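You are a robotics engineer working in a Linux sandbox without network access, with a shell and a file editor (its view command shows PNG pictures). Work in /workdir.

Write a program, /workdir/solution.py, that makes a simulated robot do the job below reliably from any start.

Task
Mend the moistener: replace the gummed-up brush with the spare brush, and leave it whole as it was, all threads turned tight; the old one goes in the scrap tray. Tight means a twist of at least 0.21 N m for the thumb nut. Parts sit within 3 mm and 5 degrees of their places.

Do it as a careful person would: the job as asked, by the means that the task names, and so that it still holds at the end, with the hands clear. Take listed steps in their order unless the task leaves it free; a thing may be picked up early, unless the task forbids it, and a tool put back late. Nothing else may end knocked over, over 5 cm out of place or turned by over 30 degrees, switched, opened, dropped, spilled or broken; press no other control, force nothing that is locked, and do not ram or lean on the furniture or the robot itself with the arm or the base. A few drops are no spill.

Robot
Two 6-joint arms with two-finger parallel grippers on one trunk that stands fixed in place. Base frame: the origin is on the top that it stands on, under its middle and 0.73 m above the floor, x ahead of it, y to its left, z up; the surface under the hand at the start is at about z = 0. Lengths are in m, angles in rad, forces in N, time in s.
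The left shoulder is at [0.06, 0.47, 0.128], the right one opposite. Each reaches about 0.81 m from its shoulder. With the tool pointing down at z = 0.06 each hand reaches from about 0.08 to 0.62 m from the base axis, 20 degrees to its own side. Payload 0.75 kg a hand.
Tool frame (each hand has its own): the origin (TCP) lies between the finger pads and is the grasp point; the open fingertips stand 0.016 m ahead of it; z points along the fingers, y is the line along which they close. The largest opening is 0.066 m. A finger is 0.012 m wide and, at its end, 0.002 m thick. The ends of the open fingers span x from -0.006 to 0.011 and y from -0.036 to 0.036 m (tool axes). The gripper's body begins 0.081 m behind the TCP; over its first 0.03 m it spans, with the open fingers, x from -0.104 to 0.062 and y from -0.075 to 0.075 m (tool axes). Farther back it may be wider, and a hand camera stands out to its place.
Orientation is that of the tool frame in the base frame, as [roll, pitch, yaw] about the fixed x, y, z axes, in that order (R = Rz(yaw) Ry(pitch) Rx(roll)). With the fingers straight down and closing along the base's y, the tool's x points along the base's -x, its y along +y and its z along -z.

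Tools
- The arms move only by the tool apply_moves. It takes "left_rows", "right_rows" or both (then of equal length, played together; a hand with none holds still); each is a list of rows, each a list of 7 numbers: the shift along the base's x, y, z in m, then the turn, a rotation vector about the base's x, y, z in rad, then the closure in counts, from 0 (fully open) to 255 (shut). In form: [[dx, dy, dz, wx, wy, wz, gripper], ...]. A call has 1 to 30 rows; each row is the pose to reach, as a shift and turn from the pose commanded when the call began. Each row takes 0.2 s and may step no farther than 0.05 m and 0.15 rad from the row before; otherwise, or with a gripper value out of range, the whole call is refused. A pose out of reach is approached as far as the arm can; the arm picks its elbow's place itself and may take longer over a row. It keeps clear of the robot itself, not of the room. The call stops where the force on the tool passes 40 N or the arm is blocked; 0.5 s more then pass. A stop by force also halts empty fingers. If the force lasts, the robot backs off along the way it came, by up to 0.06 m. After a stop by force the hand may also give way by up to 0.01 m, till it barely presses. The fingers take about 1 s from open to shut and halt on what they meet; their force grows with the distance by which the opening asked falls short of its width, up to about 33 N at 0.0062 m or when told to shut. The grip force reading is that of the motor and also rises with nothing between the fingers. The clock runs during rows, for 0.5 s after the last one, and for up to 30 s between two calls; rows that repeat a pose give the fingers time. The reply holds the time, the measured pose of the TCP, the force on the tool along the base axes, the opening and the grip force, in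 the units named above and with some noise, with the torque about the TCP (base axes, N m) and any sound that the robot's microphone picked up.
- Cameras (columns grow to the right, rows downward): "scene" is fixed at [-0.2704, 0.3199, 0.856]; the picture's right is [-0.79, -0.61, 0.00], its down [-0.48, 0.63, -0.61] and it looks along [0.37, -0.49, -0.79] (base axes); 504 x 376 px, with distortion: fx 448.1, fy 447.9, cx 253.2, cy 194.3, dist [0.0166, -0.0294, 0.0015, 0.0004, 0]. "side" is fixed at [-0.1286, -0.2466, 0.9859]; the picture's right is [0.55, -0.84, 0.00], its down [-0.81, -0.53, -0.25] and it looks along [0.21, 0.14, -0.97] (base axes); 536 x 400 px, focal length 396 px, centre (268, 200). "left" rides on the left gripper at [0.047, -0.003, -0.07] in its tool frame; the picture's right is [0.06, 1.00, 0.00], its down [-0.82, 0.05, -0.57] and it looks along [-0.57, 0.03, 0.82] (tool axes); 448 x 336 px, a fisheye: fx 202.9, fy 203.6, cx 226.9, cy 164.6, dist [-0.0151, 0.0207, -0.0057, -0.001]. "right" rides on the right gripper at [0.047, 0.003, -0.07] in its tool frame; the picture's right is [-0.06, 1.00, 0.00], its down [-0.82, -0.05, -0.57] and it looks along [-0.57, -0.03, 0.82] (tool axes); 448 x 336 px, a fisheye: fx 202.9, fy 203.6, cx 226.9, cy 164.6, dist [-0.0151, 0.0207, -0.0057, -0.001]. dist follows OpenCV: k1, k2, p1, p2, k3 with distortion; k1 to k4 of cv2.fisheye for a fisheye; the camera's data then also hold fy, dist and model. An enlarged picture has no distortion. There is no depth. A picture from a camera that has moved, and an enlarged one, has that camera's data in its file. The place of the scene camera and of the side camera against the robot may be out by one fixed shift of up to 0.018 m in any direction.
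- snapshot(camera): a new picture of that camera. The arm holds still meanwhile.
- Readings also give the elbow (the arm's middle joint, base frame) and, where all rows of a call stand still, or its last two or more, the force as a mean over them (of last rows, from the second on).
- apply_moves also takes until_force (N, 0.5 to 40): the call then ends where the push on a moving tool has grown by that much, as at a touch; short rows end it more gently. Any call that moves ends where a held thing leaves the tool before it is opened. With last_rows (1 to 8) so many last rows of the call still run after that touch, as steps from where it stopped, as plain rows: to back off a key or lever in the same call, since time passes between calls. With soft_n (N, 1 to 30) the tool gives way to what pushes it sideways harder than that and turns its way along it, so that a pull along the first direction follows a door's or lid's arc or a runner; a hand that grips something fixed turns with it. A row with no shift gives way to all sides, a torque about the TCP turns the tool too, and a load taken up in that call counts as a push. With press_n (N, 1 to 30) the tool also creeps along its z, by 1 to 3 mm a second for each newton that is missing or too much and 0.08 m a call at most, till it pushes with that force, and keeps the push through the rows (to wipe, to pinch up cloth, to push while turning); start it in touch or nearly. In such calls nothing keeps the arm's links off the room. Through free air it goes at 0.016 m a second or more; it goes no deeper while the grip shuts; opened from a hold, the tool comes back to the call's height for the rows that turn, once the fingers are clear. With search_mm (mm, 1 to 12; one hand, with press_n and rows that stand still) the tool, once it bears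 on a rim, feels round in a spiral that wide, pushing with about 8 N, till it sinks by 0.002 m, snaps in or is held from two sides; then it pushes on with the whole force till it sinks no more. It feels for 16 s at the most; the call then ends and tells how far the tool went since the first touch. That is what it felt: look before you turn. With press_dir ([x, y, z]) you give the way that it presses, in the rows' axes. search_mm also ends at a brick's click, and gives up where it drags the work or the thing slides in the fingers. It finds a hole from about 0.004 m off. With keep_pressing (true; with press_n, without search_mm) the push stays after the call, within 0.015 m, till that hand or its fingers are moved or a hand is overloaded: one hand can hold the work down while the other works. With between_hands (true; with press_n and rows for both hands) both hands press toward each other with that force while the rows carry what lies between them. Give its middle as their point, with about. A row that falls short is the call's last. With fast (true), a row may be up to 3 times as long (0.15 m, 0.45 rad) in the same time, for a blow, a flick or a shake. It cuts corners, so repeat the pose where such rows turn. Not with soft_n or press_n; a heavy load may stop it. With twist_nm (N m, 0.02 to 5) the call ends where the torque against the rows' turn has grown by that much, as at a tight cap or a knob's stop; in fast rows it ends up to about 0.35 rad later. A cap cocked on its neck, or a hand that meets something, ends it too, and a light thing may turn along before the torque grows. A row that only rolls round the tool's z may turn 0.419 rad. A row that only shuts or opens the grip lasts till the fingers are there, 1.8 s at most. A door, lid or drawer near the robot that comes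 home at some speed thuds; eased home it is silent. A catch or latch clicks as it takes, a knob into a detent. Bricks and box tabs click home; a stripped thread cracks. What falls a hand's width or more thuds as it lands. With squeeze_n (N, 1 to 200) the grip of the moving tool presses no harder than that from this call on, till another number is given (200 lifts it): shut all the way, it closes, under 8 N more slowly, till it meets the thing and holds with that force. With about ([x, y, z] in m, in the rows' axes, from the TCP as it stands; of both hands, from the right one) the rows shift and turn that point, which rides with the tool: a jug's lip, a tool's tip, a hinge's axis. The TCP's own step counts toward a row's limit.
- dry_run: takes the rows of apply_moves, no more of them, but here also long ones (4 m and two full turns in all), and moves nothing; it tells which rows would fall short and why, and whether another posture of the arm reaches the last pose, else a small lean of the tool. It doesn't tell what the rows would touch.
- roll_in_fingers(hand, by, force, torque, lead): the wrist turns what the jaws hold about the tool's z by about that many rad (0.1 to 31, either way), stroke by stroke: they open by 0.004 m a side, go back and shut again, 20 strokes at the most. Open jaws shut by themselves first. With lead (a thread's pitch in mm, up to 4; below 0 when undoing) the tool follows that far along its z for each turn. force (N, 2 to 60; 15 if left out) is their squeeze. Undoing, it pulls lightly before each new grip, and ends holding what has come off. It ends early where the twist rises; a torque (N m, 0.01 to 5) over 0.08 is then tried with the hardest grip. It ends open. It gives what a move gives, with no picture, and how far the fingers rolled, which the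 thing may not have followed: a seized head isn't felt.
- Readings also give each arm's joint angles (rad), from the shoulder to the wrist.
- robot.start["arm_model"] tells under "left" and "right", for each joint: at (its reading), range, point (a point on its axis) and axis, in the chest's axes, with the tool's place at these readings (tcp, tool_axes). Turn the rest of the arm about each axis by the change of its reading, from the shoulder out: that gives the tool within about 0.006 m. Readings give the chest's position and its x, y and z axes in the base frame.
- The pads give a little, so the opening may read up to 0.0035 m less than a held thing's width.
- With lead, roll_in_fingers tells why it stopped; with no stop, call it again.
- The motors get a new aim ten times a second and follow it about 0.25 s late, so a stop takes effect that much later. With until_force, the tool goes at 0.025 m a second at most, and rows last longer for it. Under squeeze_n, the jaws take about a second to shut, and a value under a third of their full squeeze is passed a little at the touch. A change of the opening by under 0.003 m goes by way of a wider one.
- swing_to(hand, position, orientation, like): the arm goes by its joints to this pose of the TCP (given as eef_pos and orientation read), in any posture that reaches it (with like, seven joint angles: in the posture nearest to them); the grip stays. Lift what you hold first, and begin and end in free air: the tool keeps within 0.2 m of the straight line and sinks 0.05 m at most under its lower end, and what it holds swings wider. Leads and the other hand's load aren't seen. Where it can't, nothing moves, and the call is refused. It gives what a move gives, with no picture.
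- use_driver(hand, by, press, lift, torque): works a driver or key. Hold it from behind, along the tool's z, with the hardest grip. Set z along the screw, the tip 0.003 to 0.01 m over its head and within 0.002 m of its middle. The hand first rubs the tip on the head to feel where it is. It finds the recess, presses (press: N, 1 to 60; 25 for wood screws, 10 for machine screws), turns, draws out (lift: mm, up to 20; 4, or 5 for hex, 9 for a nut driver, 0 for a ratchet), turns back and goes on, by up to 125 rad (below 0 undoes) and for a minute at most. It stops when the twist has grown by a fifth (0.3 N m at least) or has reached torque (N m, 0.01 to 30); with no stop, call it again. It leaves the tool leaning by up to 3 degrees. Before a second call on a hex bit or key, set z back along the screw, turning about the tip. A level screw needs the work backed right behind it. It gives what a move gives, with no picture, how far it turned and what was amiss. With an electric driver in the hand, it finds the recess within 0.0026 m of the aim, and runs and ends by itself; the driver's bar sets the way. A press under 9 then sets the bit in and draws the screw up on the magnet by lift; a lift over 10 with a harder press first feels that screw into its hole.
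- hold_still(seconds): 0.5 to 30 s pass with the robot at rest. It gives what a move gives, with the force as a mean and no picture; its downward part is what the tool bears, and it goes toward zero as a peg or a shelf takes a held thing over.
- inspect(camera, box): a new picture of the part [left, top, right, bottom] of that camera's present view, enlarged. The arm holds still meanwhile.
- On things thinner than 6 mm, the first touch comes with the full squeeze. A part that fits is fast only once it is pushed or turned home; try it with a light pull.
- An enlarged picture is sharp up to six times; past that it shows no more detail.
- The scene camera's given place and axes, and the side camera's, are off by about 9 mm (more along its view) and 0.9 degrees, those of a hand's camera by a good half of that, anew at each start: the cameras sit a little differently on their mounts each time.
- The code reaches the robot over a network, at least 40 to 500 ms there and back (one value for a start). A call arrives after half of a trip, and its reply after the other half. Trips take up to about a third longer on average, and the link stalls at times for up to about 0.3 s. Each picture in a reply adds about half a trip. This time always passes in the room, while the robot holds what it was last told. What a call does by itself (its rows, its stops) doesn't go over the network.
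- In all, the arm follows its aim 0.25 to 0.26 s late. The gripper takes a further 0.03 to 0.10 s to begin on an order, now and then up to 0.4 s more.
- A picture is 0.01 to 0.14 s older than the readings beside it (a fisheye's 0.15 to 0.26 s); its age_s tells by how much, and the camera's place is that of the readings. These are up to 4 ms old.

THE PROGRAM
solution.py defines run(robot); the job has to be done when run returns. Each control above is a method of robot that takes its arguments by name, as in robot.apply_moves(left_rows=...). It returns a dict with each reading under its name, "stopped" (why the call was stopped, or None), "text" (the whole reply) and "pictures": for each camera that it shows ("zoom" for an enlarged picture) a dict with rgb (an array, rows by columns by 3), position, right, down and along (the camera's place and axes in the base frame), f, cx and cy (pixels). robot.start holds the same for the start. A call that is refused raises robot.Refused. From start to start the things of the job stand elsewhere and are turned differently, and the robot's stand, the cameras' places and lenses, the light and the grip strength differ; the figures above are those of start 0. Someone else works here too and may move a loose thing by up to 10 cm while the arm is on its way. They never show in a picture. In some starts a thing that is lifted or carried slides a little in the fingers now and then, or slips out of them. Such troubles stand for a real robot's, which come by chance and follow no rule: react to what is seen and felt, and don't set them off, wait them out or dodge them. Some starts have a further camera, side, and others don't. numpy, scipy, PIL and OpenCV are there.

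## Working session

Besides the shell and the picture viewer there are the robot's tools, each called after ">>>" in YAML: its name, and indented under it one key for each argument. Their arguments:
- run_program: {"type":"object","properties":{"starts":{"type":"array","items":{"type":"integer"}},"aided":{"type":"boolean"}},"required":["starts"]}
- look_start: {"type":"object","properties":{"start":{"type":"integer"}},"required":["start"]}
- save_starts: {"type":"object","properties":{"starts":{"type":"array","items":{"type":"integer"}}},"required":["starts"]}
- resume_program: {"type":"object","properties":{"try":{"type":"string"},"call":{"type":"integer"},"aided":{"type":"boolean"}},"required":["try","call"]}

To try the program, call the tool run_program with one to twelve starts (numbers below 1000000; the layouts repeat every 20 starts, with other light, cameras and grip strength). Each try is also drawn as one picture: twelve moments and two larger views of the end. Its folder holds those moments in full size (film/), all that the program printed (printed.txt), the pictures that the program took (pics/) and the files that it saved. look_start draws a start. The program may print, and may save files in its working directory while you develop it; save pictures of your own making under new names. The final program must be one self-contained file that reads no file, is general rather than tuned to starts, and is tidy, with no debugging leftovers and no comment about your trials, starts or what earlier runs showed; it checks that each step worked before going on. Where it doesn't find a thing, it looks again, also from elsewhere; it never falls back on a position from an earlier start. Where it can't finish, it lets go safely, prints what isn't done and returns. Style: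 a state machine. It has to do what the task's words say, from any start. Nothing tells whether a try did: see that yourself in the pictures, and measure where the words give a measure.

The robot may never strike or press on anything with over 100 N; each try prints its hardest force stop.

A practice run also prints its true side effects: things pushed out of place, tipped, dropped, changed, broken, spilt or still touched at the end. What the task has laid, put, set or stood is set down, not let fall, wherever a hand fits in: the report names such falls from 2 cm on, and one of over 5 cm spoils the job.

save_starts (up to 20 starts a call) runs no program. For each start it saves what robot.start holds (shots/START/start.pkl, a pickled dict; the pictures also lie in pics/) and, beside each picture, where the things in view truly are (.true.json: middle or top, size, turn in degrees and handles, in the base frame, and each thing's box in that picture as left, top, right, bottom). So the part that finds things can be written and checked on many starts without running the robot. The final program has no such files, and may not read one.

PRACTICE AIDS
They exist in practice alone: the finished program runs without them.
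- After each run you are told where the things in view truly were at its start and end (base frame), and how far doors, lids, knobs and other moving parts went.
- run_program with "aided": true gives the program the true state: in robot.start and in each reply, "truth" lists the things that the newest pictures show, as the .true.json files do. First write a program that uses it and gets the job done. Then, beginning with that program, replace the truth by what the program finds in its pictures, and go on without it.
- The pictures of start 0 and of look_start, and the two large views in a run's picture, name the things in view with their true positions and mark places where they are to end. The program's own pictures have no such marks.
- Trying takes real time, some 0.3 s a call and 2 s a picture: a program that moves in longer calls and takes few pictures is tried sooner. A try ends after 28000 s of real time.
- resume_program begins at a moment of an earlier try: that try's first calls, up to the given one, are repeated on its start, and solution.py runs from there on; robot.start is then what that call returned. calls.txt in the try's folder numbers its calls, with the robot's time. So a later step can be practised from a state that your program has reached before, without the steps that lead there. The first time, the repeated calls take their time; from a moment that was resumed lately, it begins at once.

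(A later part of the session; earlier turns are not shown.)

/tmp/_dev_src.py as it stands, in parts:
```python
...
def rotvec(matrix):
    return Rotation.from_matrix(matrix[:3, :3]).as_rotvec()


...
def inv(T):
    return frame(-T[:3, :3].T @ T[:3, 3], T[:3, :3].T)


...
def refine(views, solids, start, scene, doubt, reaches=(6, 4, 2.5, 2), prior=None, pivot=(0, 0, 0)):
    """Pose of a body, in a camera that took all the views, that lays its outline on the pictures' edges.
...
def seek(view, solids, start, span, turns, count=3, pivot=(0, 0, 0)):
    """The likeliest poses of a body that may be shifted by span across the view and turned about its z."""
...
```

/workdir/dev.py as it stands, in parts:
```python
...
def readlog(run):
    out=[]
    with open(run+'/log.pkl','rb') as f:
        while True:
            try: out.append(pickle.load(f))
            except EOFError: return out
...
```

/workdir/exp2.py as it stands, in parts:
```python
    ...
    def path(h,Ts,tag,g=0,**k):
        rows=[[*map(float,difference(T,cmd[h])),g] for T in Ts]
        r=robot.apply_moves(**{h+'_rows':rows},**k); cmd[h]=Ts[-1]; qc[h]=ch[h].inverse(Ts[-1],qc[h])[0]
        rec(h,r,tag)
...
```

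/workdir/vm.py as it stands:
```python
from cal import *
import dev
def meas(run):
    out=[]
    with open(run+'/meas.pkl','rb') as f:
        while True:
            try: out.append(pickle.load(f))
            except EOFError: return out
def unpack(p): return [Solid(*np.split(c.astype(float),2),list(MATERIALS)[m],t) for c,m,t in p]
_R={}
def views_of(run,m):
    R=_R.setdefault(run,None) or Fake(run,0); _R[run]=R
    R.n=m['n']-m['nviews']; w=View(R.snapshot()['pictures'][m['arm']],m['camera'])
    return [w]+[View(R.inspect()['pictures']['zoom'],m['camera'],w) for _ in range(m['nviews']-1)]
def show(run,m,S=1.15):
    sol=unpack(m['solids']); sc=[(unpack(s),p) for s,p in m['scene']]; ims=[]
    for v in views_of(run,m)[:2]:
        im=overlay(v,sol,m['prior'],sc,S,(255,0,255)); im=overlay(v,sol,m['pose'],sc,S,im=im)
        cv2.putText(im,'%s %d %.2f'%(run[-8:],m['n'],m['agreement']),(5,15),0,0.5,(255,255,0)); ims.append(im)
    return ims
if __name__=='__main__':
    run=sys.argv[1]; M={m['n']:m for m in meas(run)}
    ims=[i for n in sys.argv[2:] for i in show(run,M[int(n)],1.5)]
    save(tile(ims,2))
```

View /workdir/pics/m.png

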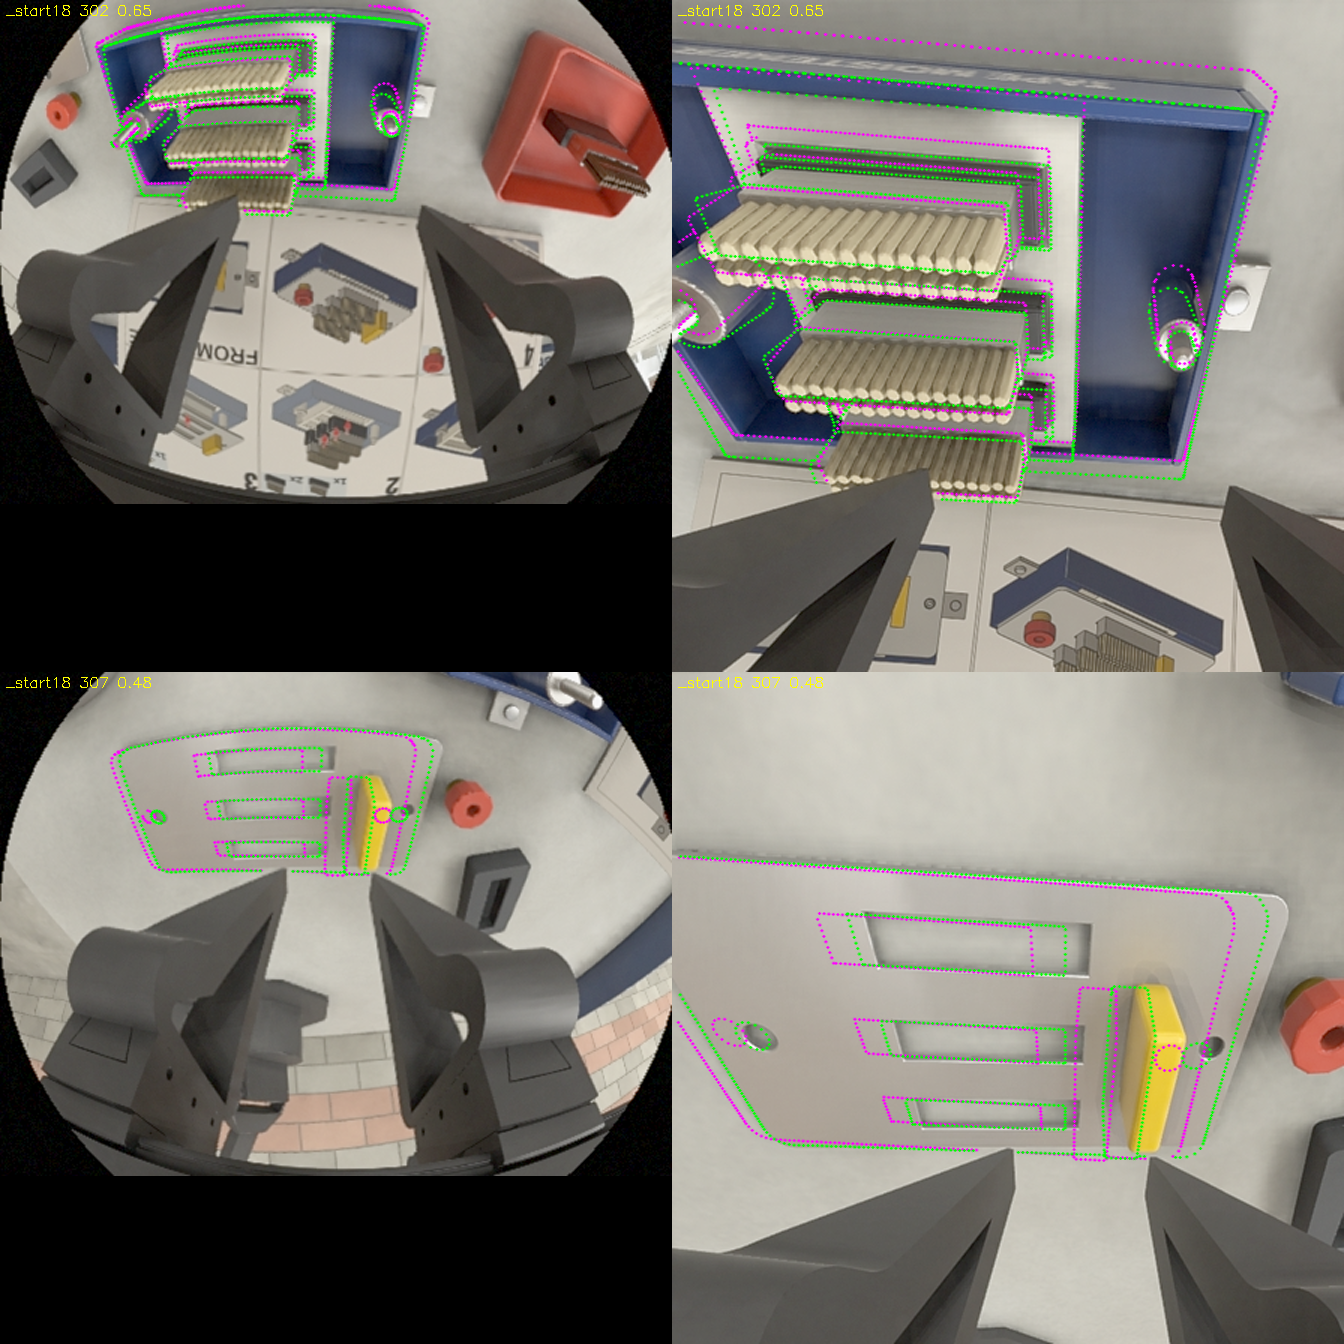

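```bash
cd /workdir && cat > ms.py <<'EOF'
from vm import *
from collections import defaultdict
G=defaultdict(list)
for run in sorted(glob.glob(sys.argv[1])):
    for m in meas(run):
        if m['span']==-1: continue
        d=inv(m['prior'])@m['pose']
        G[(m['things'][0],m['held'],m['span'],float(m['doubt'][0]),m['state']=='sweep')].append((m['agreement'],np.linalg.norm(d[:3,3])*1000,np.linalg.norm(rotvec(d)[:2])*1000,abs(rotvec(d)[2])*1000,run[5:8]+'_'+run[14:]+':%d'%m['n']))
for k,v in sorted(G.items(),key=str):
    a=np.array([x[:4] for x in v]); 
    print(k,len(v),'agr',np.percentile(a[:,0],[0,10,50]).round(2),'mm',np.percentile(a[:,1],[50,90,100]).round(1),'tilt',np.percentile(a[:,2],[50,90,100]).round(0),'yaw',np.percentile(a[:,3],[50,90,100]).round(0))
    bad=[x for x in v if x[0]<0.58 or (x[2]>35 and not k[4])]
    if bad: print('      ',' '.join('%s(%.2f,%.0f,%.0f)'%(x[4],x[0],x[1],x[2]) for x in bad[:10]))
EOF
python3 ms.py 'runs/01[78]_*'; sed -n '/^20[0-9] /,/^22[2-9] /p' runs/018_start18/trace.txt | cut -c1-150 | head -30
```

```text
('brush stand', False, 0.0, 0.01, False) 18 agr [0.55 0.68 0.8 ] mm [1.2 2.8 4.7] tilt [ 6. 10. 33.] yaw [2. 3. 4.]
       017_15:244(0.55,4,3)
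('brush stand', False, 0.025, 0.01, False) 18 agr [0.63 0.74 0.8 ] mm [ 3.   5.4 12.3] tilt [24. 36. 36.] yaw [3. 6. 8.]
       017_14:228(0.75,5,36) 017_15:241(0.63,12,36) 017_2:223(0.80,2,36) 018_12:231(0.74,2,36)
('gummed-up brush', True, 0.0, 0.002, False) 36 agr [0.59 0.65 0.71] mm [2.1 4.4 7.6] tilt [ 8. 14. 21.] yaw [3. 6. 9.]
('keeper plate', False, 0.0, 0.003, False) 18 agr [0.67 0.79 0.86] mm [0.9 1.5 2.4] tilt [ 8. 14. 17.] yaw [3. 4. 6.]
('keeper plate', False, 0.0, 0.01, False) 20 agr [0.14 0.59 0.8 ] mm [ 1.2  2.3 16.4] tilt [ 3.  8. 10.] yaw [ 1.  2. 46.]
       018_18:310(0.47,6,9) 018_8:300(0.14,16,6)
('keeper plate', False, 0.025, 0.01, False) 20 agr [0.48 0.68 0.81] mm [ 1.7  5.1 10.9] tilt [12. 35. 67.] yaw [ 3.  9. 12.]
       017_15:396(0.62,2,67) 018_18:307(0.48,11,34) 018_18:342(0.69,11,41)
('keeper plate', True, 0.0, 0.002, False) 114 agr [0.59 0.74 0.82] mm [0.3 1.1 4.5] tilt [ 7. 13. 29.] yaw [1. 4. 8.]
('moistener', False, 0.0, 0.003, False) 182 agr [0.47 0.65 0.78] mm [0.9 2.2 5.2] tilt [ 3.  7. 33.] yaw [1. 4. 9.]
       017_15:422(0.47,1,1) 017_6:331(0.55,2,9) 018_12:335(0.53,4,1) 018_12:349(0.56,3,6) 018_18:403(0.55,4,32) 018_8:448(0.51,0,2)
('moistener', False, 0.0, 0.005, False) 36 agr [0.54 0.6  0.72] mm [0.9 1.5 2.4] tilt [ 4.  9. 17.] yaw [2. 4. 7.]
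       017_1:479(0.54,1,7) 017_7:483(0.58,1,7) 018_12:453(0.58,1,4)
('moistener', False, 0.0, 0.01, False) 36 agr [0.66 0.73 0.81] mm [0.8 1.6 2.2] tilt [ 3.  6. 22.] yaw [1. 3. 4.]
('moistener', False, 0.025, 0.01, False) 131 agr [0.59 0.7  0.8 ] mm [ 2.   4.3 11.3] tilt [ 11.  25. 140.] yaw [ 2.  6. 19.]
       018_11:58(0.87,3,42) 018_18:302(0.65,3,140) 018_18:337(0.82,9,124) 018_8:456(0.59,2,43)
('moistener', False, 0.035, 0.01, True) 36 agr [0.74 0.79 0.85] mm [ 4.7 16.3 22.1] tilt [ 14.  73. 115.] yaw [ 4. 53. 74.]
('scrap tray', False, 0.025, 0.01, False) 18 agr [0.68 0.74 0.84] mm [ 3.5  6.1 12.5] tilt [13. 19. 24.] yaw [ 3.  9. 15.]
('spare brush', False, 0.0, 0.003, False) 18 agr [0.49 0.6  0.71] mm [1.1 2.4 3.6] tilt [ 9. 23. 37.] yaw [ 2.  7. 21.]
       017_15:383(0.53,1,9) 018_17:328(0.69,2,37) 018_9:299(0.49,4,13)
('spare brush', True, 0.0, 0.002, False) 93 agr [0.55 0.63 0.73] mm [1.  3.4 6.9] tilt [ 6. 21. 64.] yaw [ 2.  5. 11.]
       017_1:263(0.55,5,3) 017_7:268(0.68,2,61) 017_7:289(0.63,1,62) 018_17:255(0.79,2,61) 018_3:268(0.62,1,64)
('thumb nut', False, 0.0, 0.001, False) 18 agr [0.64 0.7  0.73] mm [2.4 2.8 3.5] tilt [1. 2. 2.] yaw [0. 0. 0.]
('thumb nut', False, 0.0, 0.003, False) 18 agr [0.7  0.74 0.76] mm [2.3 3.6 4.2] tilt [11. 13. 15.] yaw [1. 4. 6.]
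('thumb nut', False, 0.0, 0.01, False) 21 agr [0.46 0.69 0.72] mm [1.4 2.5 4. ] tilt [3. 5. 7.] yaw [12. 33. 44.]
       018_16:411(0.46,2,2)
('thumb nut', False, 0.025, 0.01, False) 21 agr [0.7  0.71 0.72] mm [2.  4.8 6.2] tilt [ 7. 14. 22.] yaw [ 52.  99. 110.]
('thumb nut', True, 0.0, 0.002, False) 111 agr [0.71 0.75 0.78] mm [0.2 1.5 5.9] tilt [3. 7. 9.] yaw [0. 1. 2.]
201 saw gummed-up brush 0.711 [-0.8  0.1  2.7] [-1.   5.6 -3.7]
205 saw scrap tray 0.763 [-0.6  1.4  2.4] [ 7.8 10.6  4.2]
208 saw gummed-up brush 0.657 [-0.556 -0.016  0.047] [1.4 5.  0.2]
209 feel 37.6 38.3 [-0.928  0.171  0.   ] [ 0.8 -0.2  4.1] 
210 feel 34.5 33.6 [ 0.25  -0.675  0.   ] [-0.4 -0.3  5.1] 
211 feel 29.9 29.6 [0.412 0.617 0.   ] [-0.8 -1.1  4.2] 
212 feel 25.5 25.6 [-0.845 -0.321  0.   ] [-0.1  1.2  4.3] 
213 feel 22.8 21.5 [ 0.9 -1.9  0. ] [0.2 0.4 5.2] 
214 feel 20.5 17.5 [ 0.9 -2.2  0. ] [-0.7 -3.3 14.6] 
215 feel 20.5 13.5 [ 1.4 -2.6  0. ] [-0.6  1.8  2.6] stopped in row 1 (left hand): the force on the tool passed its limit at 43 N (the readings are fr
216 set down 0.481
218 == seat_spare real 470 cpu 53
218 chose spare brush right 1 0.194 [0.241 0.053 0.008] 0.0206 0
226 saw moistener 0.785 [ 0.46  -0.436 -0.443] [-5.6 -3.3 -2.2]
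```

```bash
cd /workdir && cat > mv.py <<'EOF'
from dev import *
for run in sorted(glob.glob(sys.argv[1])):
    L=readlog(run); last={}
    cps=sorted(os.path.basename(f)[3:-4] for f in glob.glob(run+'/cp_*'))
    for i,(nm,k,r) in enumerate(L):
        for t in r.get('truth') or []:
            if t['name'] in sys.argv[2:] and 'centre' in t:
                c=np.array(t['centre'])
                if t['name'] in last and np.linalg.norm(c-last[t['name']][1])>0.0025:
                    print(run[5:],t['name'],last[t['name']][0],'->',i,last[t['name']][1],c,[x for x in cps if int(x[:4])<=i][-1])
                last[t['name']]=(i,c)
EOF
python3 mv.py 'runs/01[678]_*' leaflet 'brush stand' 'scrap tray' torch; grep -n -E "==|chose" runs/018_start3/trace.txt | cut -c1-120
```

```text
018_start3 leaflet 319 -> 320 [ 0.485 -0.096  0.133] [ 0.485 -0.107  0.133] 0287_seat_plate
1:0 == survey real 0 cpu 0
4:12 == search_moistener real 29 cpu 4
7:18 == sweep real 50 cpu 8
10:46 == search_tray real 111 cpu 13
14:52 == search_stand real 142 cpu 19
18:58 == undo_nut_nut real 183 cpu 27
32:114 == park_nut real 297 cpu 29
41:128 == park_plate real 322 cpu 30
42:128 chose keeper plate left 0 0.663 [0.4  0.24 0.  ] 0.0122 0
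67:169 == scrap_gummed-up real 376 cpu 32
68:169 chose gummed-up brush left 0 0.0475 [0.229 0.226 0.009] -3.13 0.019
94:214 == seat_spare real 436 cpu 35
95:214 chose spare brush right 0 0.0595 [ 0.236 -0.009  0.008] 0.0122 0
141:287 == seat_plate real 538 cpu 38
142:287 chose keeper plate left 0 0.0728 [ 0.236 -0.009  0.038] 0.0122 0
181:356 == seat_nut real 639 cpu 44
182:356 chose thumb nut right 0 0.0111 [ 0.237 -0.085  0.05 ] 1.06 0
223:429 == tighten_nut real 751 cpu 53
236:493 == finish real 907 cpu 56
```

View /workdir/runs/018_start3/film.png

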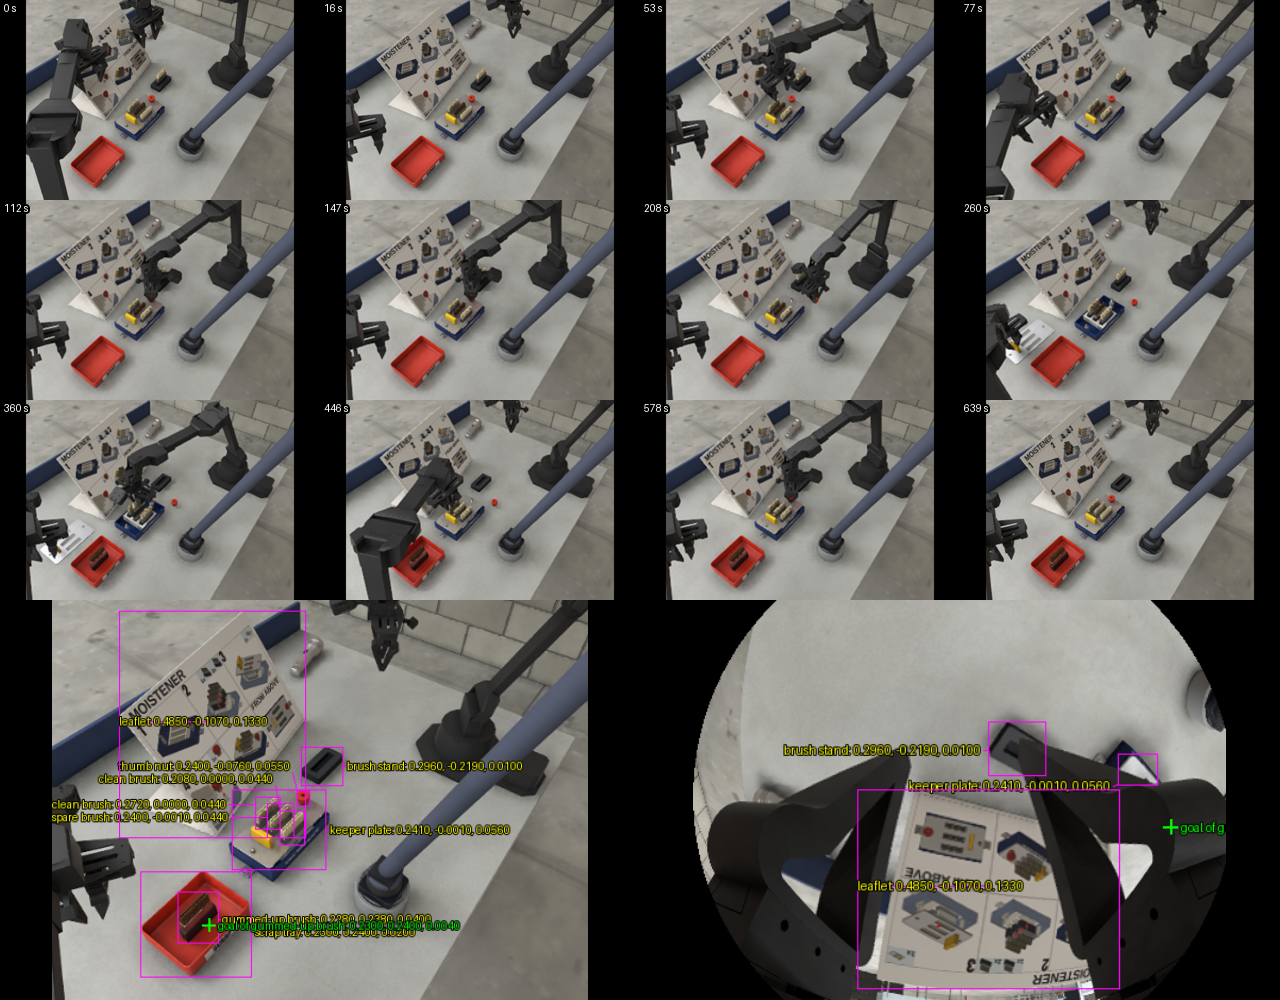

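```bash
cd /workdir && cat > t5.py <<'EOF'
from vm import *
run='runs/018_start18'; M={m['n']:m for m in meas(run)}
for run,n in (('runs/018_start18',302),('runs/018_start18',403),('runs/018_start8',456),('runs/018_start11',58),('runs/017_start15',422),('runs/018_start12',335),('runs/017_start15',396),('runs/018_start18',307)):
    m={m['n']:m for m in meas(run)}[n]
    sol=unpack(m['solids']); sc=[(unpack(s),p) for s,p in m['scene']]; views=views_of(run,m); whole=views[0]; prior=m['prior']; span=m['span']
    print(run,n,m['things'][0],span,m['doubt'],round(m['agreement'],2))
    sh=lambda f:'%.2f %s %s'%(f[1],((inv(prior)@f[0])[:3,3]*1000).round(1),(rotvec(inv(prior)@f[0])*1000).round(0))
    for rd in (m['doubt'][3],0.02,0.01):
        doubt=list(m['doubt'][:3])+[rd]*2+[m['doubt'][5]]
        starts=[prior]+(seek(whole,sol,prior,span,(-0.06,0,0.06)) if span else [])
        for st,reach in [(prior,(4,3))]+[(s,(8,6,4,3)) for s in starts]:
            r=refine([whole],sol,st,sc,doubt,reach); f=refine(views,sol,r[0],sc,doubt,(4,3,2),r[0] if span else prior)
            print('   ',rd,reach,sh(r),'->',sh(f))
EOF
python3 t5.py
```

```text
runs/018_start18 302 moistener 0.025 [0.01, 0.01, 0.01, 0.1, 0.1, 0.1] 0.65
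    0.1 (4, 3) 0.82 [ 2.9 -0.5 -0.5] [-5.  7. -1.] -> 0.78 [ 3.3 -0.2 -0.6] [ -6. -10.  -1.]
    0.1 (8, 6, 4, 3) 0.73 [2.9 0.2 0.9] [ -16. -135.   -1.] -> 0.65 [ 3.1 -0.   0.8] [ -11. -139.   -0.]
    0.1 (8, 6, 4, 3) 0.73 [2.9 0.2 1. ] [ -17. -135.   -1.] -> 0.65 [ 3.1 -0.   0.8] [ -11. -139.   -0.]
    0.1 (8, 6, 4, 3) 0.73 [2.9 0.2 1. ] [ -17. -135.   -1.] -> 0.65 [ 3.1 -0.   0.8] [ -11. -139.   -0.]
    0.1 (8, 6, 4, 3) 0.73 [2.9 0.2 1. ] [ -17. -135.   -1.] -> 0.65 [ 3.1 -0.   0.8] [ -11. -139.   -0.]
    0.02 (4, 3) 0.82 [ 2.9 -0.5 -0.5] [-4.  6. -1.] -> 0.78 [ 3.3 -0.2 -0.6] [ -6. -10.  -1.]
    0.02 (8, 6, 4, 3) 0.70 [ 3.7  0.  -0.6] [ -15. -112.   -1.] -> 0.65 [3.1 0.  0.7] [ -14. -139.   -0.]
    0.02 (8, 6, 4, 3) 0.70 [ 3.7  0.1 -0.6] [ -18. -115.   -2.] -> 0.65 [3.1 0.1 0.7] [ -15. -139.   -0.]
    0.02 (8, 6, 4, 3) 0.70 [ 3.6  0.2 -0.5] [ -19. -117.   -2.] -> 0.65 [3.1 0.1 0.6] [ -15. -139.   -0.]
    0.02 (8, 6, 4, 3) 0.70 [ 3.7  0.1 -0.6] [ -18. -114.   -2.] -> 0.65 [3.1 0.1 0.7] [ -14. -139.   -0.]
    0.01 (4, 3) 0.82 [ 2.9 -0.5 -0.4] [-4.  5. -0.] -> 0.78 [ 3.3 -0.2 -0.6] [-6. -8. -2.]
    0.01 (8, 6, 4, 3) 0.82 [ 2.9 -0.5 -0.6] [-4.  4. -1.] -> 0.78 [ 3.3 -0.2 -0.6] [-6. -8. -2.]
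    0.01 (8, 6, 4, 3) 0.58 [ 5.3 -0.2 -3.4] [ -9. -63.  -1.] -> 0.61 [ 4.5 -0.1 -1.9] [ -11. -109.   -1.]
    0.01 (8, 6, 4, 3) 0.61 [ 5.2 -0.  -3.2] [-13. -72.  -2.] -> 0.62 [ 4.3  0.  -1.6] [ -16. -112.   -1.]
    0.01 (8, 6, 4, 3) 0.57 [ 5.6  0.  -3.9] [-13. -60.  -2.] -> 0.61 [ 4.6 -0.  -2.7] [ -13. -106.   -1.]
runs/018_start18 403 moistener 0.0 [0.003, 0.003, 0.003, 0.009000000000000001, 0.009000000000000001, 0.009000000000000001] 0.55
    0.009000000000000001 (4, 3) 0.57 [-2.6  0.  -0.5] [ 4. -6. -1.] -> 0.55 [-3.4 -0.8  1.2] [ 10. -30.  -6.]
    0.009000000000000001 (8, 6, 4, 3) 0.73 [-4.4  0.1 -0.3] [  3. -45.  -1.] -> 0.60 [-4.3 -0.9 -0.4] [ -0. -45.  -8.]
    0.02 (4, 3) 0.64 [-0.6 -0.6 -1.9] [27. 51.  2.] -> 0.55 [-0.9 -0.8 -1.6] [20. 27. -2.]
    0.02 (8, 6, 4, 3) 0.86 [-5.1  0.5  0.7] [  2. -74.  -1.] -> 0.78 [-4.9  0.   1.5] [ -0. -81.  -3.]
    0.01 (4, 3) 0.57 [-2.7  0.  -0.4] [ 4. -8. -1.] -> 0.59 [-3.5 -0.8  1.3] [ 10. -35.  -5.]
    0.01 (8, 6, 4, 3) 0.77 [-4.6  0.2 -0.1] [  3. -52.  -1.] -> 0.63 [-4.3 -0.1 -0.2] [  5. -54.  -7.]
runs/018_start8 456 moistener 0.025 [0.01, 0.01, 0.01, 0.1, 0.1, 0.1] 0.59
    0.1 (4, 3) 0.63 [-1.3  0.3 -0.8] [-21. -21. -14.] -> 0.57 [-1.5  0.  -0.4] [-21. -22. -15.]
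    0.1 (8, 6, 4, 3) 0.62 [-1.   0.3 -0.1] [-25. -23. -11.] -> 0.59 [-0.4  0.3  1.6] [-34. -26.  -4.]
    0.1 (8, 6, 4, 3) 0.62 [-1.   0.3 -0.1] [-25. -24. -11.] -> 0.59 [-0.4  0.3  1.6] [-34. -26.  -4.]
    0.1 (8, 6, 4, 3) 0.62 [-1.   0.3 -0.2] [-24. -23. -12.] -> 0.59 [-0.4  0.3  1.6] [-34. -26.  -4.]
    0.1 (8, 6, 4, 3) 0.58 [-1.6  3.3 -0.5] [-133.  -20.   -6.] -> 0.50 [-1.9  3.2  0.6] [-138.  -34.   -5.]
    0.02 (4, 3) 0.63 [-1.4  0.2 -1. ] [-19. -19. -15.] -> 0.57 [-1.5  0.  -0.4] [-21. -21. -15.]
    0.02 (8, 6, 4, 3) 0.63 [-1.3  0.2 -0.8] [-20. -19. -15.] -> 0.57 [-1.5  0.  -0.4] [-21. -22. -15.]
    0.02 (8, 6, 4, 3) 0.62 [-1.2  0.2 -0.7] [-21. -20. -14.] -> 0.57 [-1.5  0.  -0.4] [-21. -22. -15.]
    0.02 (8, 6, 4, 3) 0.63 [-1.2  0.2 -0.8] [-21. -18. -14.] -> 0.57 [-1.5  0.  -0.4] [-21. -21. -15.]
    0.02 (8, 6, 4, 3) 0.58 [-1.   1.2 -3.4] [-87.  12. -10.] -> 0.52 [-0.8  1.4 -0.5] [-87.   1.  -6.]
    0.01 (4, 3) 0.62 [-1.5  0.1 -1.6] [-15. -14. -17.] -> 0.57 [-1.6  0.  -0.6] [-20. -20. -16.]
    0.01 (8, 6, 4, 3) 0.62 [-1.4  0.1 -1.5] [-15. -14. -17.] -> 0.57 [-1.6  0.  -0.5] [-20. -20. -16.]
    0.01 (8, 6, 4, 3) 0.62 [-1.3  0.2 -1.3] [-17. -13. -16.] -> 0.57 [-1.5  0.  -0.5] [-20. -20. -16.]
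    0.01 (8, 6, 4, 3) 0.65 [-1.5  0.2 -1.5] [-17.  -7. -15.] -> 0.61 [-1.3  0.  -0.5] [-22. -15.  -5.]
    0.01 (8, 6, 4, 3) 0.64 [-0.4  0.6 -2. ] [-47.  21.  -6.] -> 0.69 [-0.8  0.2  0.9] [-33.   2.  -4.]
runs/018_start11 58 moistener 0.025 [0.01, 0.01, 0.01, 0.1, 0.1, 0.1] 0.87
    0.1 (4, 3) 0.82 [0.7 2.8 1.4] [  4.  46. -13.] -> 0.87 [0.9 2.7 1.4] [  3.  42. -13.]
    0.1 (8, 6, 4, 3) 0.82 [0.7 2.8 1.4] [  4.  46. -13.] -> 0.87 [0.9 2.7 1.4] [  3.  42. -13.]
    0.1 (8, 6, 4, 3) 0.82 [0.7 2.8 1.4] [  3.  46. -13.] -> 0.87 [0.9 2.7 1.4] [  3.  42. -13.]
    0.1 (8, 6, 4, 3) 0.82 [0.7 2.8 1.4] [  3.  46. -13.] -> 0.87 [0.9 2.7 1.4] [  3.  42. -13.]
    0.1 (8, 6, 4, 3) 0.82 [0.7 2.8 1.4] [  3.  46. -13.] -> 0.87 [0.9 2.7 1.4] [  3.  42. -13.]
    0.02 (4, 3) 0.82 [0.6 2.8 1.4] [  3.  41. -13.] -> 0.87 [0.9 2.7 1.4] [  3.  42. -13.]
    0.02 (8, 6, 4, 3) 0.82 [0.6 2.8 1.4] [  3.  41. -13.] -> 0.87 [0.9 2.7 1.4] [  3.  42. -13.]
    0.02 (8, 6, 4, 3) 0.82 [0.6 2.8 1.4] [  5.  41. -13.] -> 0.87 [0.9 2.7 1.3] [  3.  42. -13.]
    0.02 (8, 6, 4, 3) 0.82 [0.7 2.7 1.3] [  8.  43. -13.] -> 0.87 [0.9 2.7 1.3] [  3.  42. -13.]
    0.02 (8, 6, 4, 3) 0.82 [0.6 2.8 1.4] [  5.  40. -13.] -> 0.87 [0.9 2.7 1.3] [  3.  42. -13.]
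    0.01 (4, 3) 0.80 [0.4 2.8 1.6] [  2.  30. -13.] -> 0.87 [0.9 2.7 1.4] [  3.  41. -13.]
    0.01 (8, 6, 4, 3) 0.81 [0.4 2.8 1.6] [  2.  30. -13.] -> 0.87 [0.9 2.7 1.4] [  3.  41. -13.]
    0.01 (8, 6, 4, 3) 0.81 [0.4 2.8 1.4] [  7.  32. -13.] -> 0.87 [0.9 2.7 1.3] [  4.  41. -13.]
    0.01 (8, 6, 4, 3) 0.81 [0.5 2.7 1.2] [ 13.  36. -13.] -> 0.87 [0.9 2.7 1.2] [  5.  41. -13.]
    0.01 (8, 6, 4, 3) 0.79 [0.3 2.8 1.5] [  7.  26. -13.] -> 0.87 [0.9 2.7 1.3] [  4.  41. -13.]
runs/017_start15 422 moistener 0.0 [0.003, 0.003, 0.003, 0.009000000000000001, 0.009000000000000001, 0.009000000000000001] 0.47
    0.009000000000000001 (4, 3) 0.46 [ 0.6 -0.4  0.2] [ 2. -1.  1.] -> 0.47 [0.2 0.2 0.5] [ 0. -0.  2.]
    0.009000000000000001 (8, 6, 4, 3) 0.45 [ 0.6 -0.3  0.5] [ 2. -2.  1.] -> 0.47 [0.2 0.3 0.6] [ 0. -0.  2.]
    0.02 (4, 3) 0.47 [ 0.7 -0.5  0.3] [ 6. -6.  1.] -> 0.47 [0.2 0.2 0.5] [ 1. -0.  2.]
    0.02 (8, 6, 4, 3) 0.57 [3.5 1.  1.7] [-16. -14.   8.] -> 0.54 [4.1 1.5 0.4] [-21. -16.   8.]
    0.01 (4, 3) 0.46 [ 0.6 -0.4  0.2] [ 2. -2.  1.] -> 0.47 [0.2 0.3 0.5] [ 0. -0.  2.]
    0.01 (8, 6, 4, 3) 0.44 [ 0.7 -0.3  0.7] [ 2. -2.  1.] -> 0.47 [0.2 0.2 0.6] [ 0. -1.  2.]
runs/018_start12 335 moistener 0.0 [0.003, 0.003, 0.003, 0.009000000000000001, 0.009000000000000001, 0.009000000000000001] 0.53
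    0.009000000000000001 (4, 3) 0.80 [-0.9 -0.5  1.2] [-1.  1.  0.] -> 0.53 [-0.6  2.   2.9] [-0.  1.  1.]
    0.009000000000000001 (8, 6, 4, 3) 0.81 [-0.7 -0.6  1. ] [-1.  5.  1.] -> 0.53 [-0.7  2.   3. ] [-0.  0.  1.]
    0.02 (4, 3) 0.82 [-0.7 -0.4  1.1] [-4. 10.  1.] -> 0.53 [-0.7  2.   3. ] [-1.  1.  1.]
    0.02 (8, 6, 4, 3) 0.82 [-0.8 -0.4  1.1] [-4. 10.  1.] -> 0.53 [-0.6  2.   2.9] [-1.  1.  2.]
    0.01 (4, 3) 0.79 [-0.8 -0.5  1.1] [-1.  3.  0.] -> 0.53 [-0.6  2.   3. ] [-0.  1.  1.]
    0.01 (8, 6, 4, 3) 0.81 [-0.7 -0.6  1. ] [-1.  6.  1.] -> 0.53 [-0.7  2.   3. ] [-0.  0.  1.]
runs/017_start15 396 keeper plate 0.025 [0.01, 0.01, 0.01, 0.02, 0.02, 0.1] 0.62
    0.02 (4, 3) 0.61 [1.2 0.3 1.3] [20.  1. -6.] -> 0.59 [1.5 0.3 1.1] [20.  4. -8.]
    0.02 (8, 6, 4, 3) 0.66 [1.6 0.3 0.2] [ 42.  34. -11.] -> 0.62 [1.6 0.6 0.6] [ 49.  45. -12.]
    0.02 (8, 6, 4, 3) 0.67 [1.5 0.3 0.2] [ 43.  34. -11.] -> 0.62 [1.6 0.6 0.6] [ 50.  45. -12.]
    0.02 (8, 6, 4, 3) 0.61 [1.2 0.3 1.2] [19.  1. -6.] -> 0.59 [1.5 0.3 1.1] [20.  4. -8.]
    0.02 (8, 6, 4, 3) 0.61 [1.2 0.3 1.2] [19.  0. -6.] -> 0.59 [1.5 0.3 1.1] [20.  4. -8.]
    0.02 (4, 3) 0.61 [1.2 0.3 1.3] [20.  1. -6.] -> 0.59 [1.5 0.3 1.1] [20.  4. -8.]
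    0.02 (8, 6, 4, 3) 0.66 [1.6 0.3 0.2] [ 42.  34. -11.] -> 0.62 [1.6 0.6 0.6] [ 49.  45. -12.]
    0.02 (8, 6, 4, 3) 0.67 [1.5 0.3 0.2] [ 43.  34. -11.] -> 0.62 [1.6 0.6 0.6] [ 50.  45. -12.]
    0.02 (8, 6, 4, 3) 0.61 [1.2 0.3 1.2] [19.  1. -6.] -> 0.59 [1.5 0.3 1.1] [20.  4. -8.]
    0.02 (8, 6, 4, 3) 0.61 [1.2 0.3 1.2] [19.  0. -6.] -> 0.59 [1.5 0.3 1.1] [20.  4. -8.]
    0.01 (4, 3) 0.61 [1.5 0.4 0.9] [  8.   2. -10.] -> 0.59 [1.6 0.4 1.1] [ 14.   5. -10.]
    0.01 (8, 6, 4, 3) 0.61 [1.5 0.4 0.9] [  8.   2. -10.] -> 0.59 [1.6 0.4 1.1] [ 14.   5. -10.]
    0.01 (8, 6, 4, 3) 0.61 [1.4 0.3 1.1] [14.  1. -8.] -> 0.59 [1.5 0.3 1.1] [17.  4. -9.]
    0.01 (8, 6, 4, 3) 0.60 [1.5 0.4 0.9] [  6.  -1. -10.] -> 0.59 [1.6 0.4 1. ] [ 13.   4. -10.]
    0.01 (8, 6, 4, 3) 0.60 [1.5 0.4 0.9] [  6.  -1. -10.] -> 0.59 [1.6 0.4 1. ] [ 13.   4. -10.]
runs/018_start18 307 keeper plate 0.025 [0.01, 0.01, 0.01, 0.02, 0.02, 0.1] 0.48
    0.02 (4, 3) 0.42 [1.8 1.2 1.7] [-2. 10.  5.] -> 0.40 [2.4 1.2 1.9] [-3. 15.  0.]
    0.02 (8, 6, 4, 3) 0.49 [9.8 1.3 1.2] [-3. 22.  2.] -> 0.48 [10.5  1.1  0.8] [-8. 34. -5.]
    0.02 (8, 6, 4, 3) 0.45 [15.1  2.3  4.2] [ 20. -66.  26.] -> 0.46 [15.5  1.7  2.6] [ 23. -27.  13.]
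    0.02 (8, 6, 4, 3) 0.44 [15.5  1.4  1.1] [ 13. -69.  27.] -> 0.46 [15.8  0.9 -0.5] [  3. -47.  19.]
    0.02 (8, 6, 4, 3) 0.45 [15.   2.3  4.2] [ 20. -69.  27.] -> 0.46 [15.4  1.7  2.6] [ 22. -33.  15.]
    0.02 (4, 3) 0.42 [1.8 1.2 1.7] [-2. 10.  5.] -> 0.40 [2.4 1.2 1.9] [-3. 15.  0.]
    0.02 (8, 6, 4, 3) 0.49 [9.8 1.3 1.2] [-3. 22.  2.] -> 0.48 [10.5  1.1  0.8] [-8. 34. -5.]
    0.02 (8, 6, 4, 3) 0.45 [15.1  2.3  4.2] [ 20. -66.  26.] -> 0.46 [15.5  1.7  2.6] [ 23. -27.  13.]
    0.02 (8, 6, 4, 3) 0.44 [15.5  1.4  1.1] [ 13. -69.  27.] -> 0.46 [15.8  0.9 -0.5] [  3. -47.  19.]
    0.02 (8, 6, 4, 3) 0.45 [15.   2.3  4.2] [ 20. -69.  27.] -> 0.46 [15.4  1.7  2.6] [ 22. -33.  15.]
    0.01 (4, 3) 0.42 [1.8 1.1 1.6] [-0.  3.  7.] -> 0.39 [2.3 1.3 2.3] [-0.  7.  3.]
    0.01 (8, 6, 4, 3) 0.47 [8.9 1.5 1.9] [-1.  5.  7.] -> 0.46 [9.8 1.5 2.1] [-1. 15.  1.]
    0.01 (8, 6, 4, 3) 0.43 [17.2  1.6  1.7] [ 14. -91.  33.] -> 0.44 [16.2  1.7  2.4] [ 18. -85.  31.]
    0.01 (8, 6, 4, 3) 0.42 [17.1  1.6  1.7] [ 14. -91.  33.] -> 0.45 [16.1  1.7  2.3] [ 17. -85.  31.]
    0.01 (8, 6, 4, 3) 0.42 [17.2  1.7  1.8] [ 14. -91.  34.] -> 0.44 [16.1  1.7  2.4] [ 17. -86.  31.]
```

```bash
cd /workdir && cat > t6.py <<'EOF'
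from vm import *
out=[]
for run in sorted(glob.glob('runs/01[78]_*')):
    L=readlog(run)
    for m in meas(run):
        n=m['n']; i=n-m['nviews']+1; a=m['arm']
        P=[np.array(list(L[j][2]['pictures'].values())[0]['position']) for j in range(i,n+1)]
        j=max(k for k in range(i) if a+'_eef_pos' in L[k][2] and L[k][0]=='apply_moves')
        e=np.array(L[j][2][a+'_eef_pos']); e2=L[i][2].get(a+'_eef_pos')
        out.append((np.linalg.norm(P[0]-P[-1])*1000,np.linalg.norm(e-e2)*1000 if e2 is not None else -1,m['agreement'],run[5:],n,m['things'][0],i-j))
print(list(L[i][2].keys()), {k:v for k,v in list(L[i][2]['pictures'].values())[0].items()})
print(np.percentile([o[0] for o in out],[50,90,99,100]),np.percentile([o[1] for o in out],[50,90,99,100]))
for o in sorted(out,key=lambda o:-o[0]-o[1])[:12]: print(np.round(o[:3],2),*o[3:])
print([o for o in out if o[3]=='018_start12' and o[4]==335])
EOF
python3 t6.py; python3 vm.py runs/018_start12 335 349
```

```text
['stopped', 'text', 'taken', 'truth', 'pictures'] {'position': array([ 0.1811, -0.2254,  0.1786]), 'right': array([-0.9903,  0.1354, -0.0295]), 'down': array([0.0921, 0.8027, 0.5892]), 'along': array([ 0.1034,  0.5808, -0.8074]), 'f': 202.9, 'cx': 226.9, 'cy': 164.6, 'fy': 203.6, 'dist': array([-0.0151,  0.0207, -0.0057, -0.001 ]), 'model': 'fisheye', 'age_s': 0.192}
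[0.1414 0.3317 0.8099 3.5057] [-1. -1. -1. -1.]
[ 3.51 -1.    0.59] 017_start15 417 keeper plate 1
[ 2.14 -1.    0.78] 017_start14 446 moistener 1
[ 2.01 -1.    0.77] 018_start5 290 moistener 1
[ 1.07 -1.    0.83] 018_start12 369 moistener 1
[ 0.98 -1.    0.8 ] 018_start12 204 scrap tray 1
[ 0.91 -1.    0.76] 017_start14 222 moistener 1
[ 0.85 -1.    0.56] 018_start18 475 thumb nut 1
[ 0.85 -1.    0.65] 017_start1 468 moistener 1
[ 0.82 -1.    0.74] 018_start12 298 moistener 1
[ 0.81 -1.    0.72] 017_start7 448 moistener 1
[ 0.81 -1.    0.8 ] 018_start13 360 moistener 1
[ 0.81 -1.    0.81] 017_start15 463 moistener 1
[(np.float64(0.0), -1, 0.5283649319468912, '018_start12', 335, 'moistener', 1)]
```

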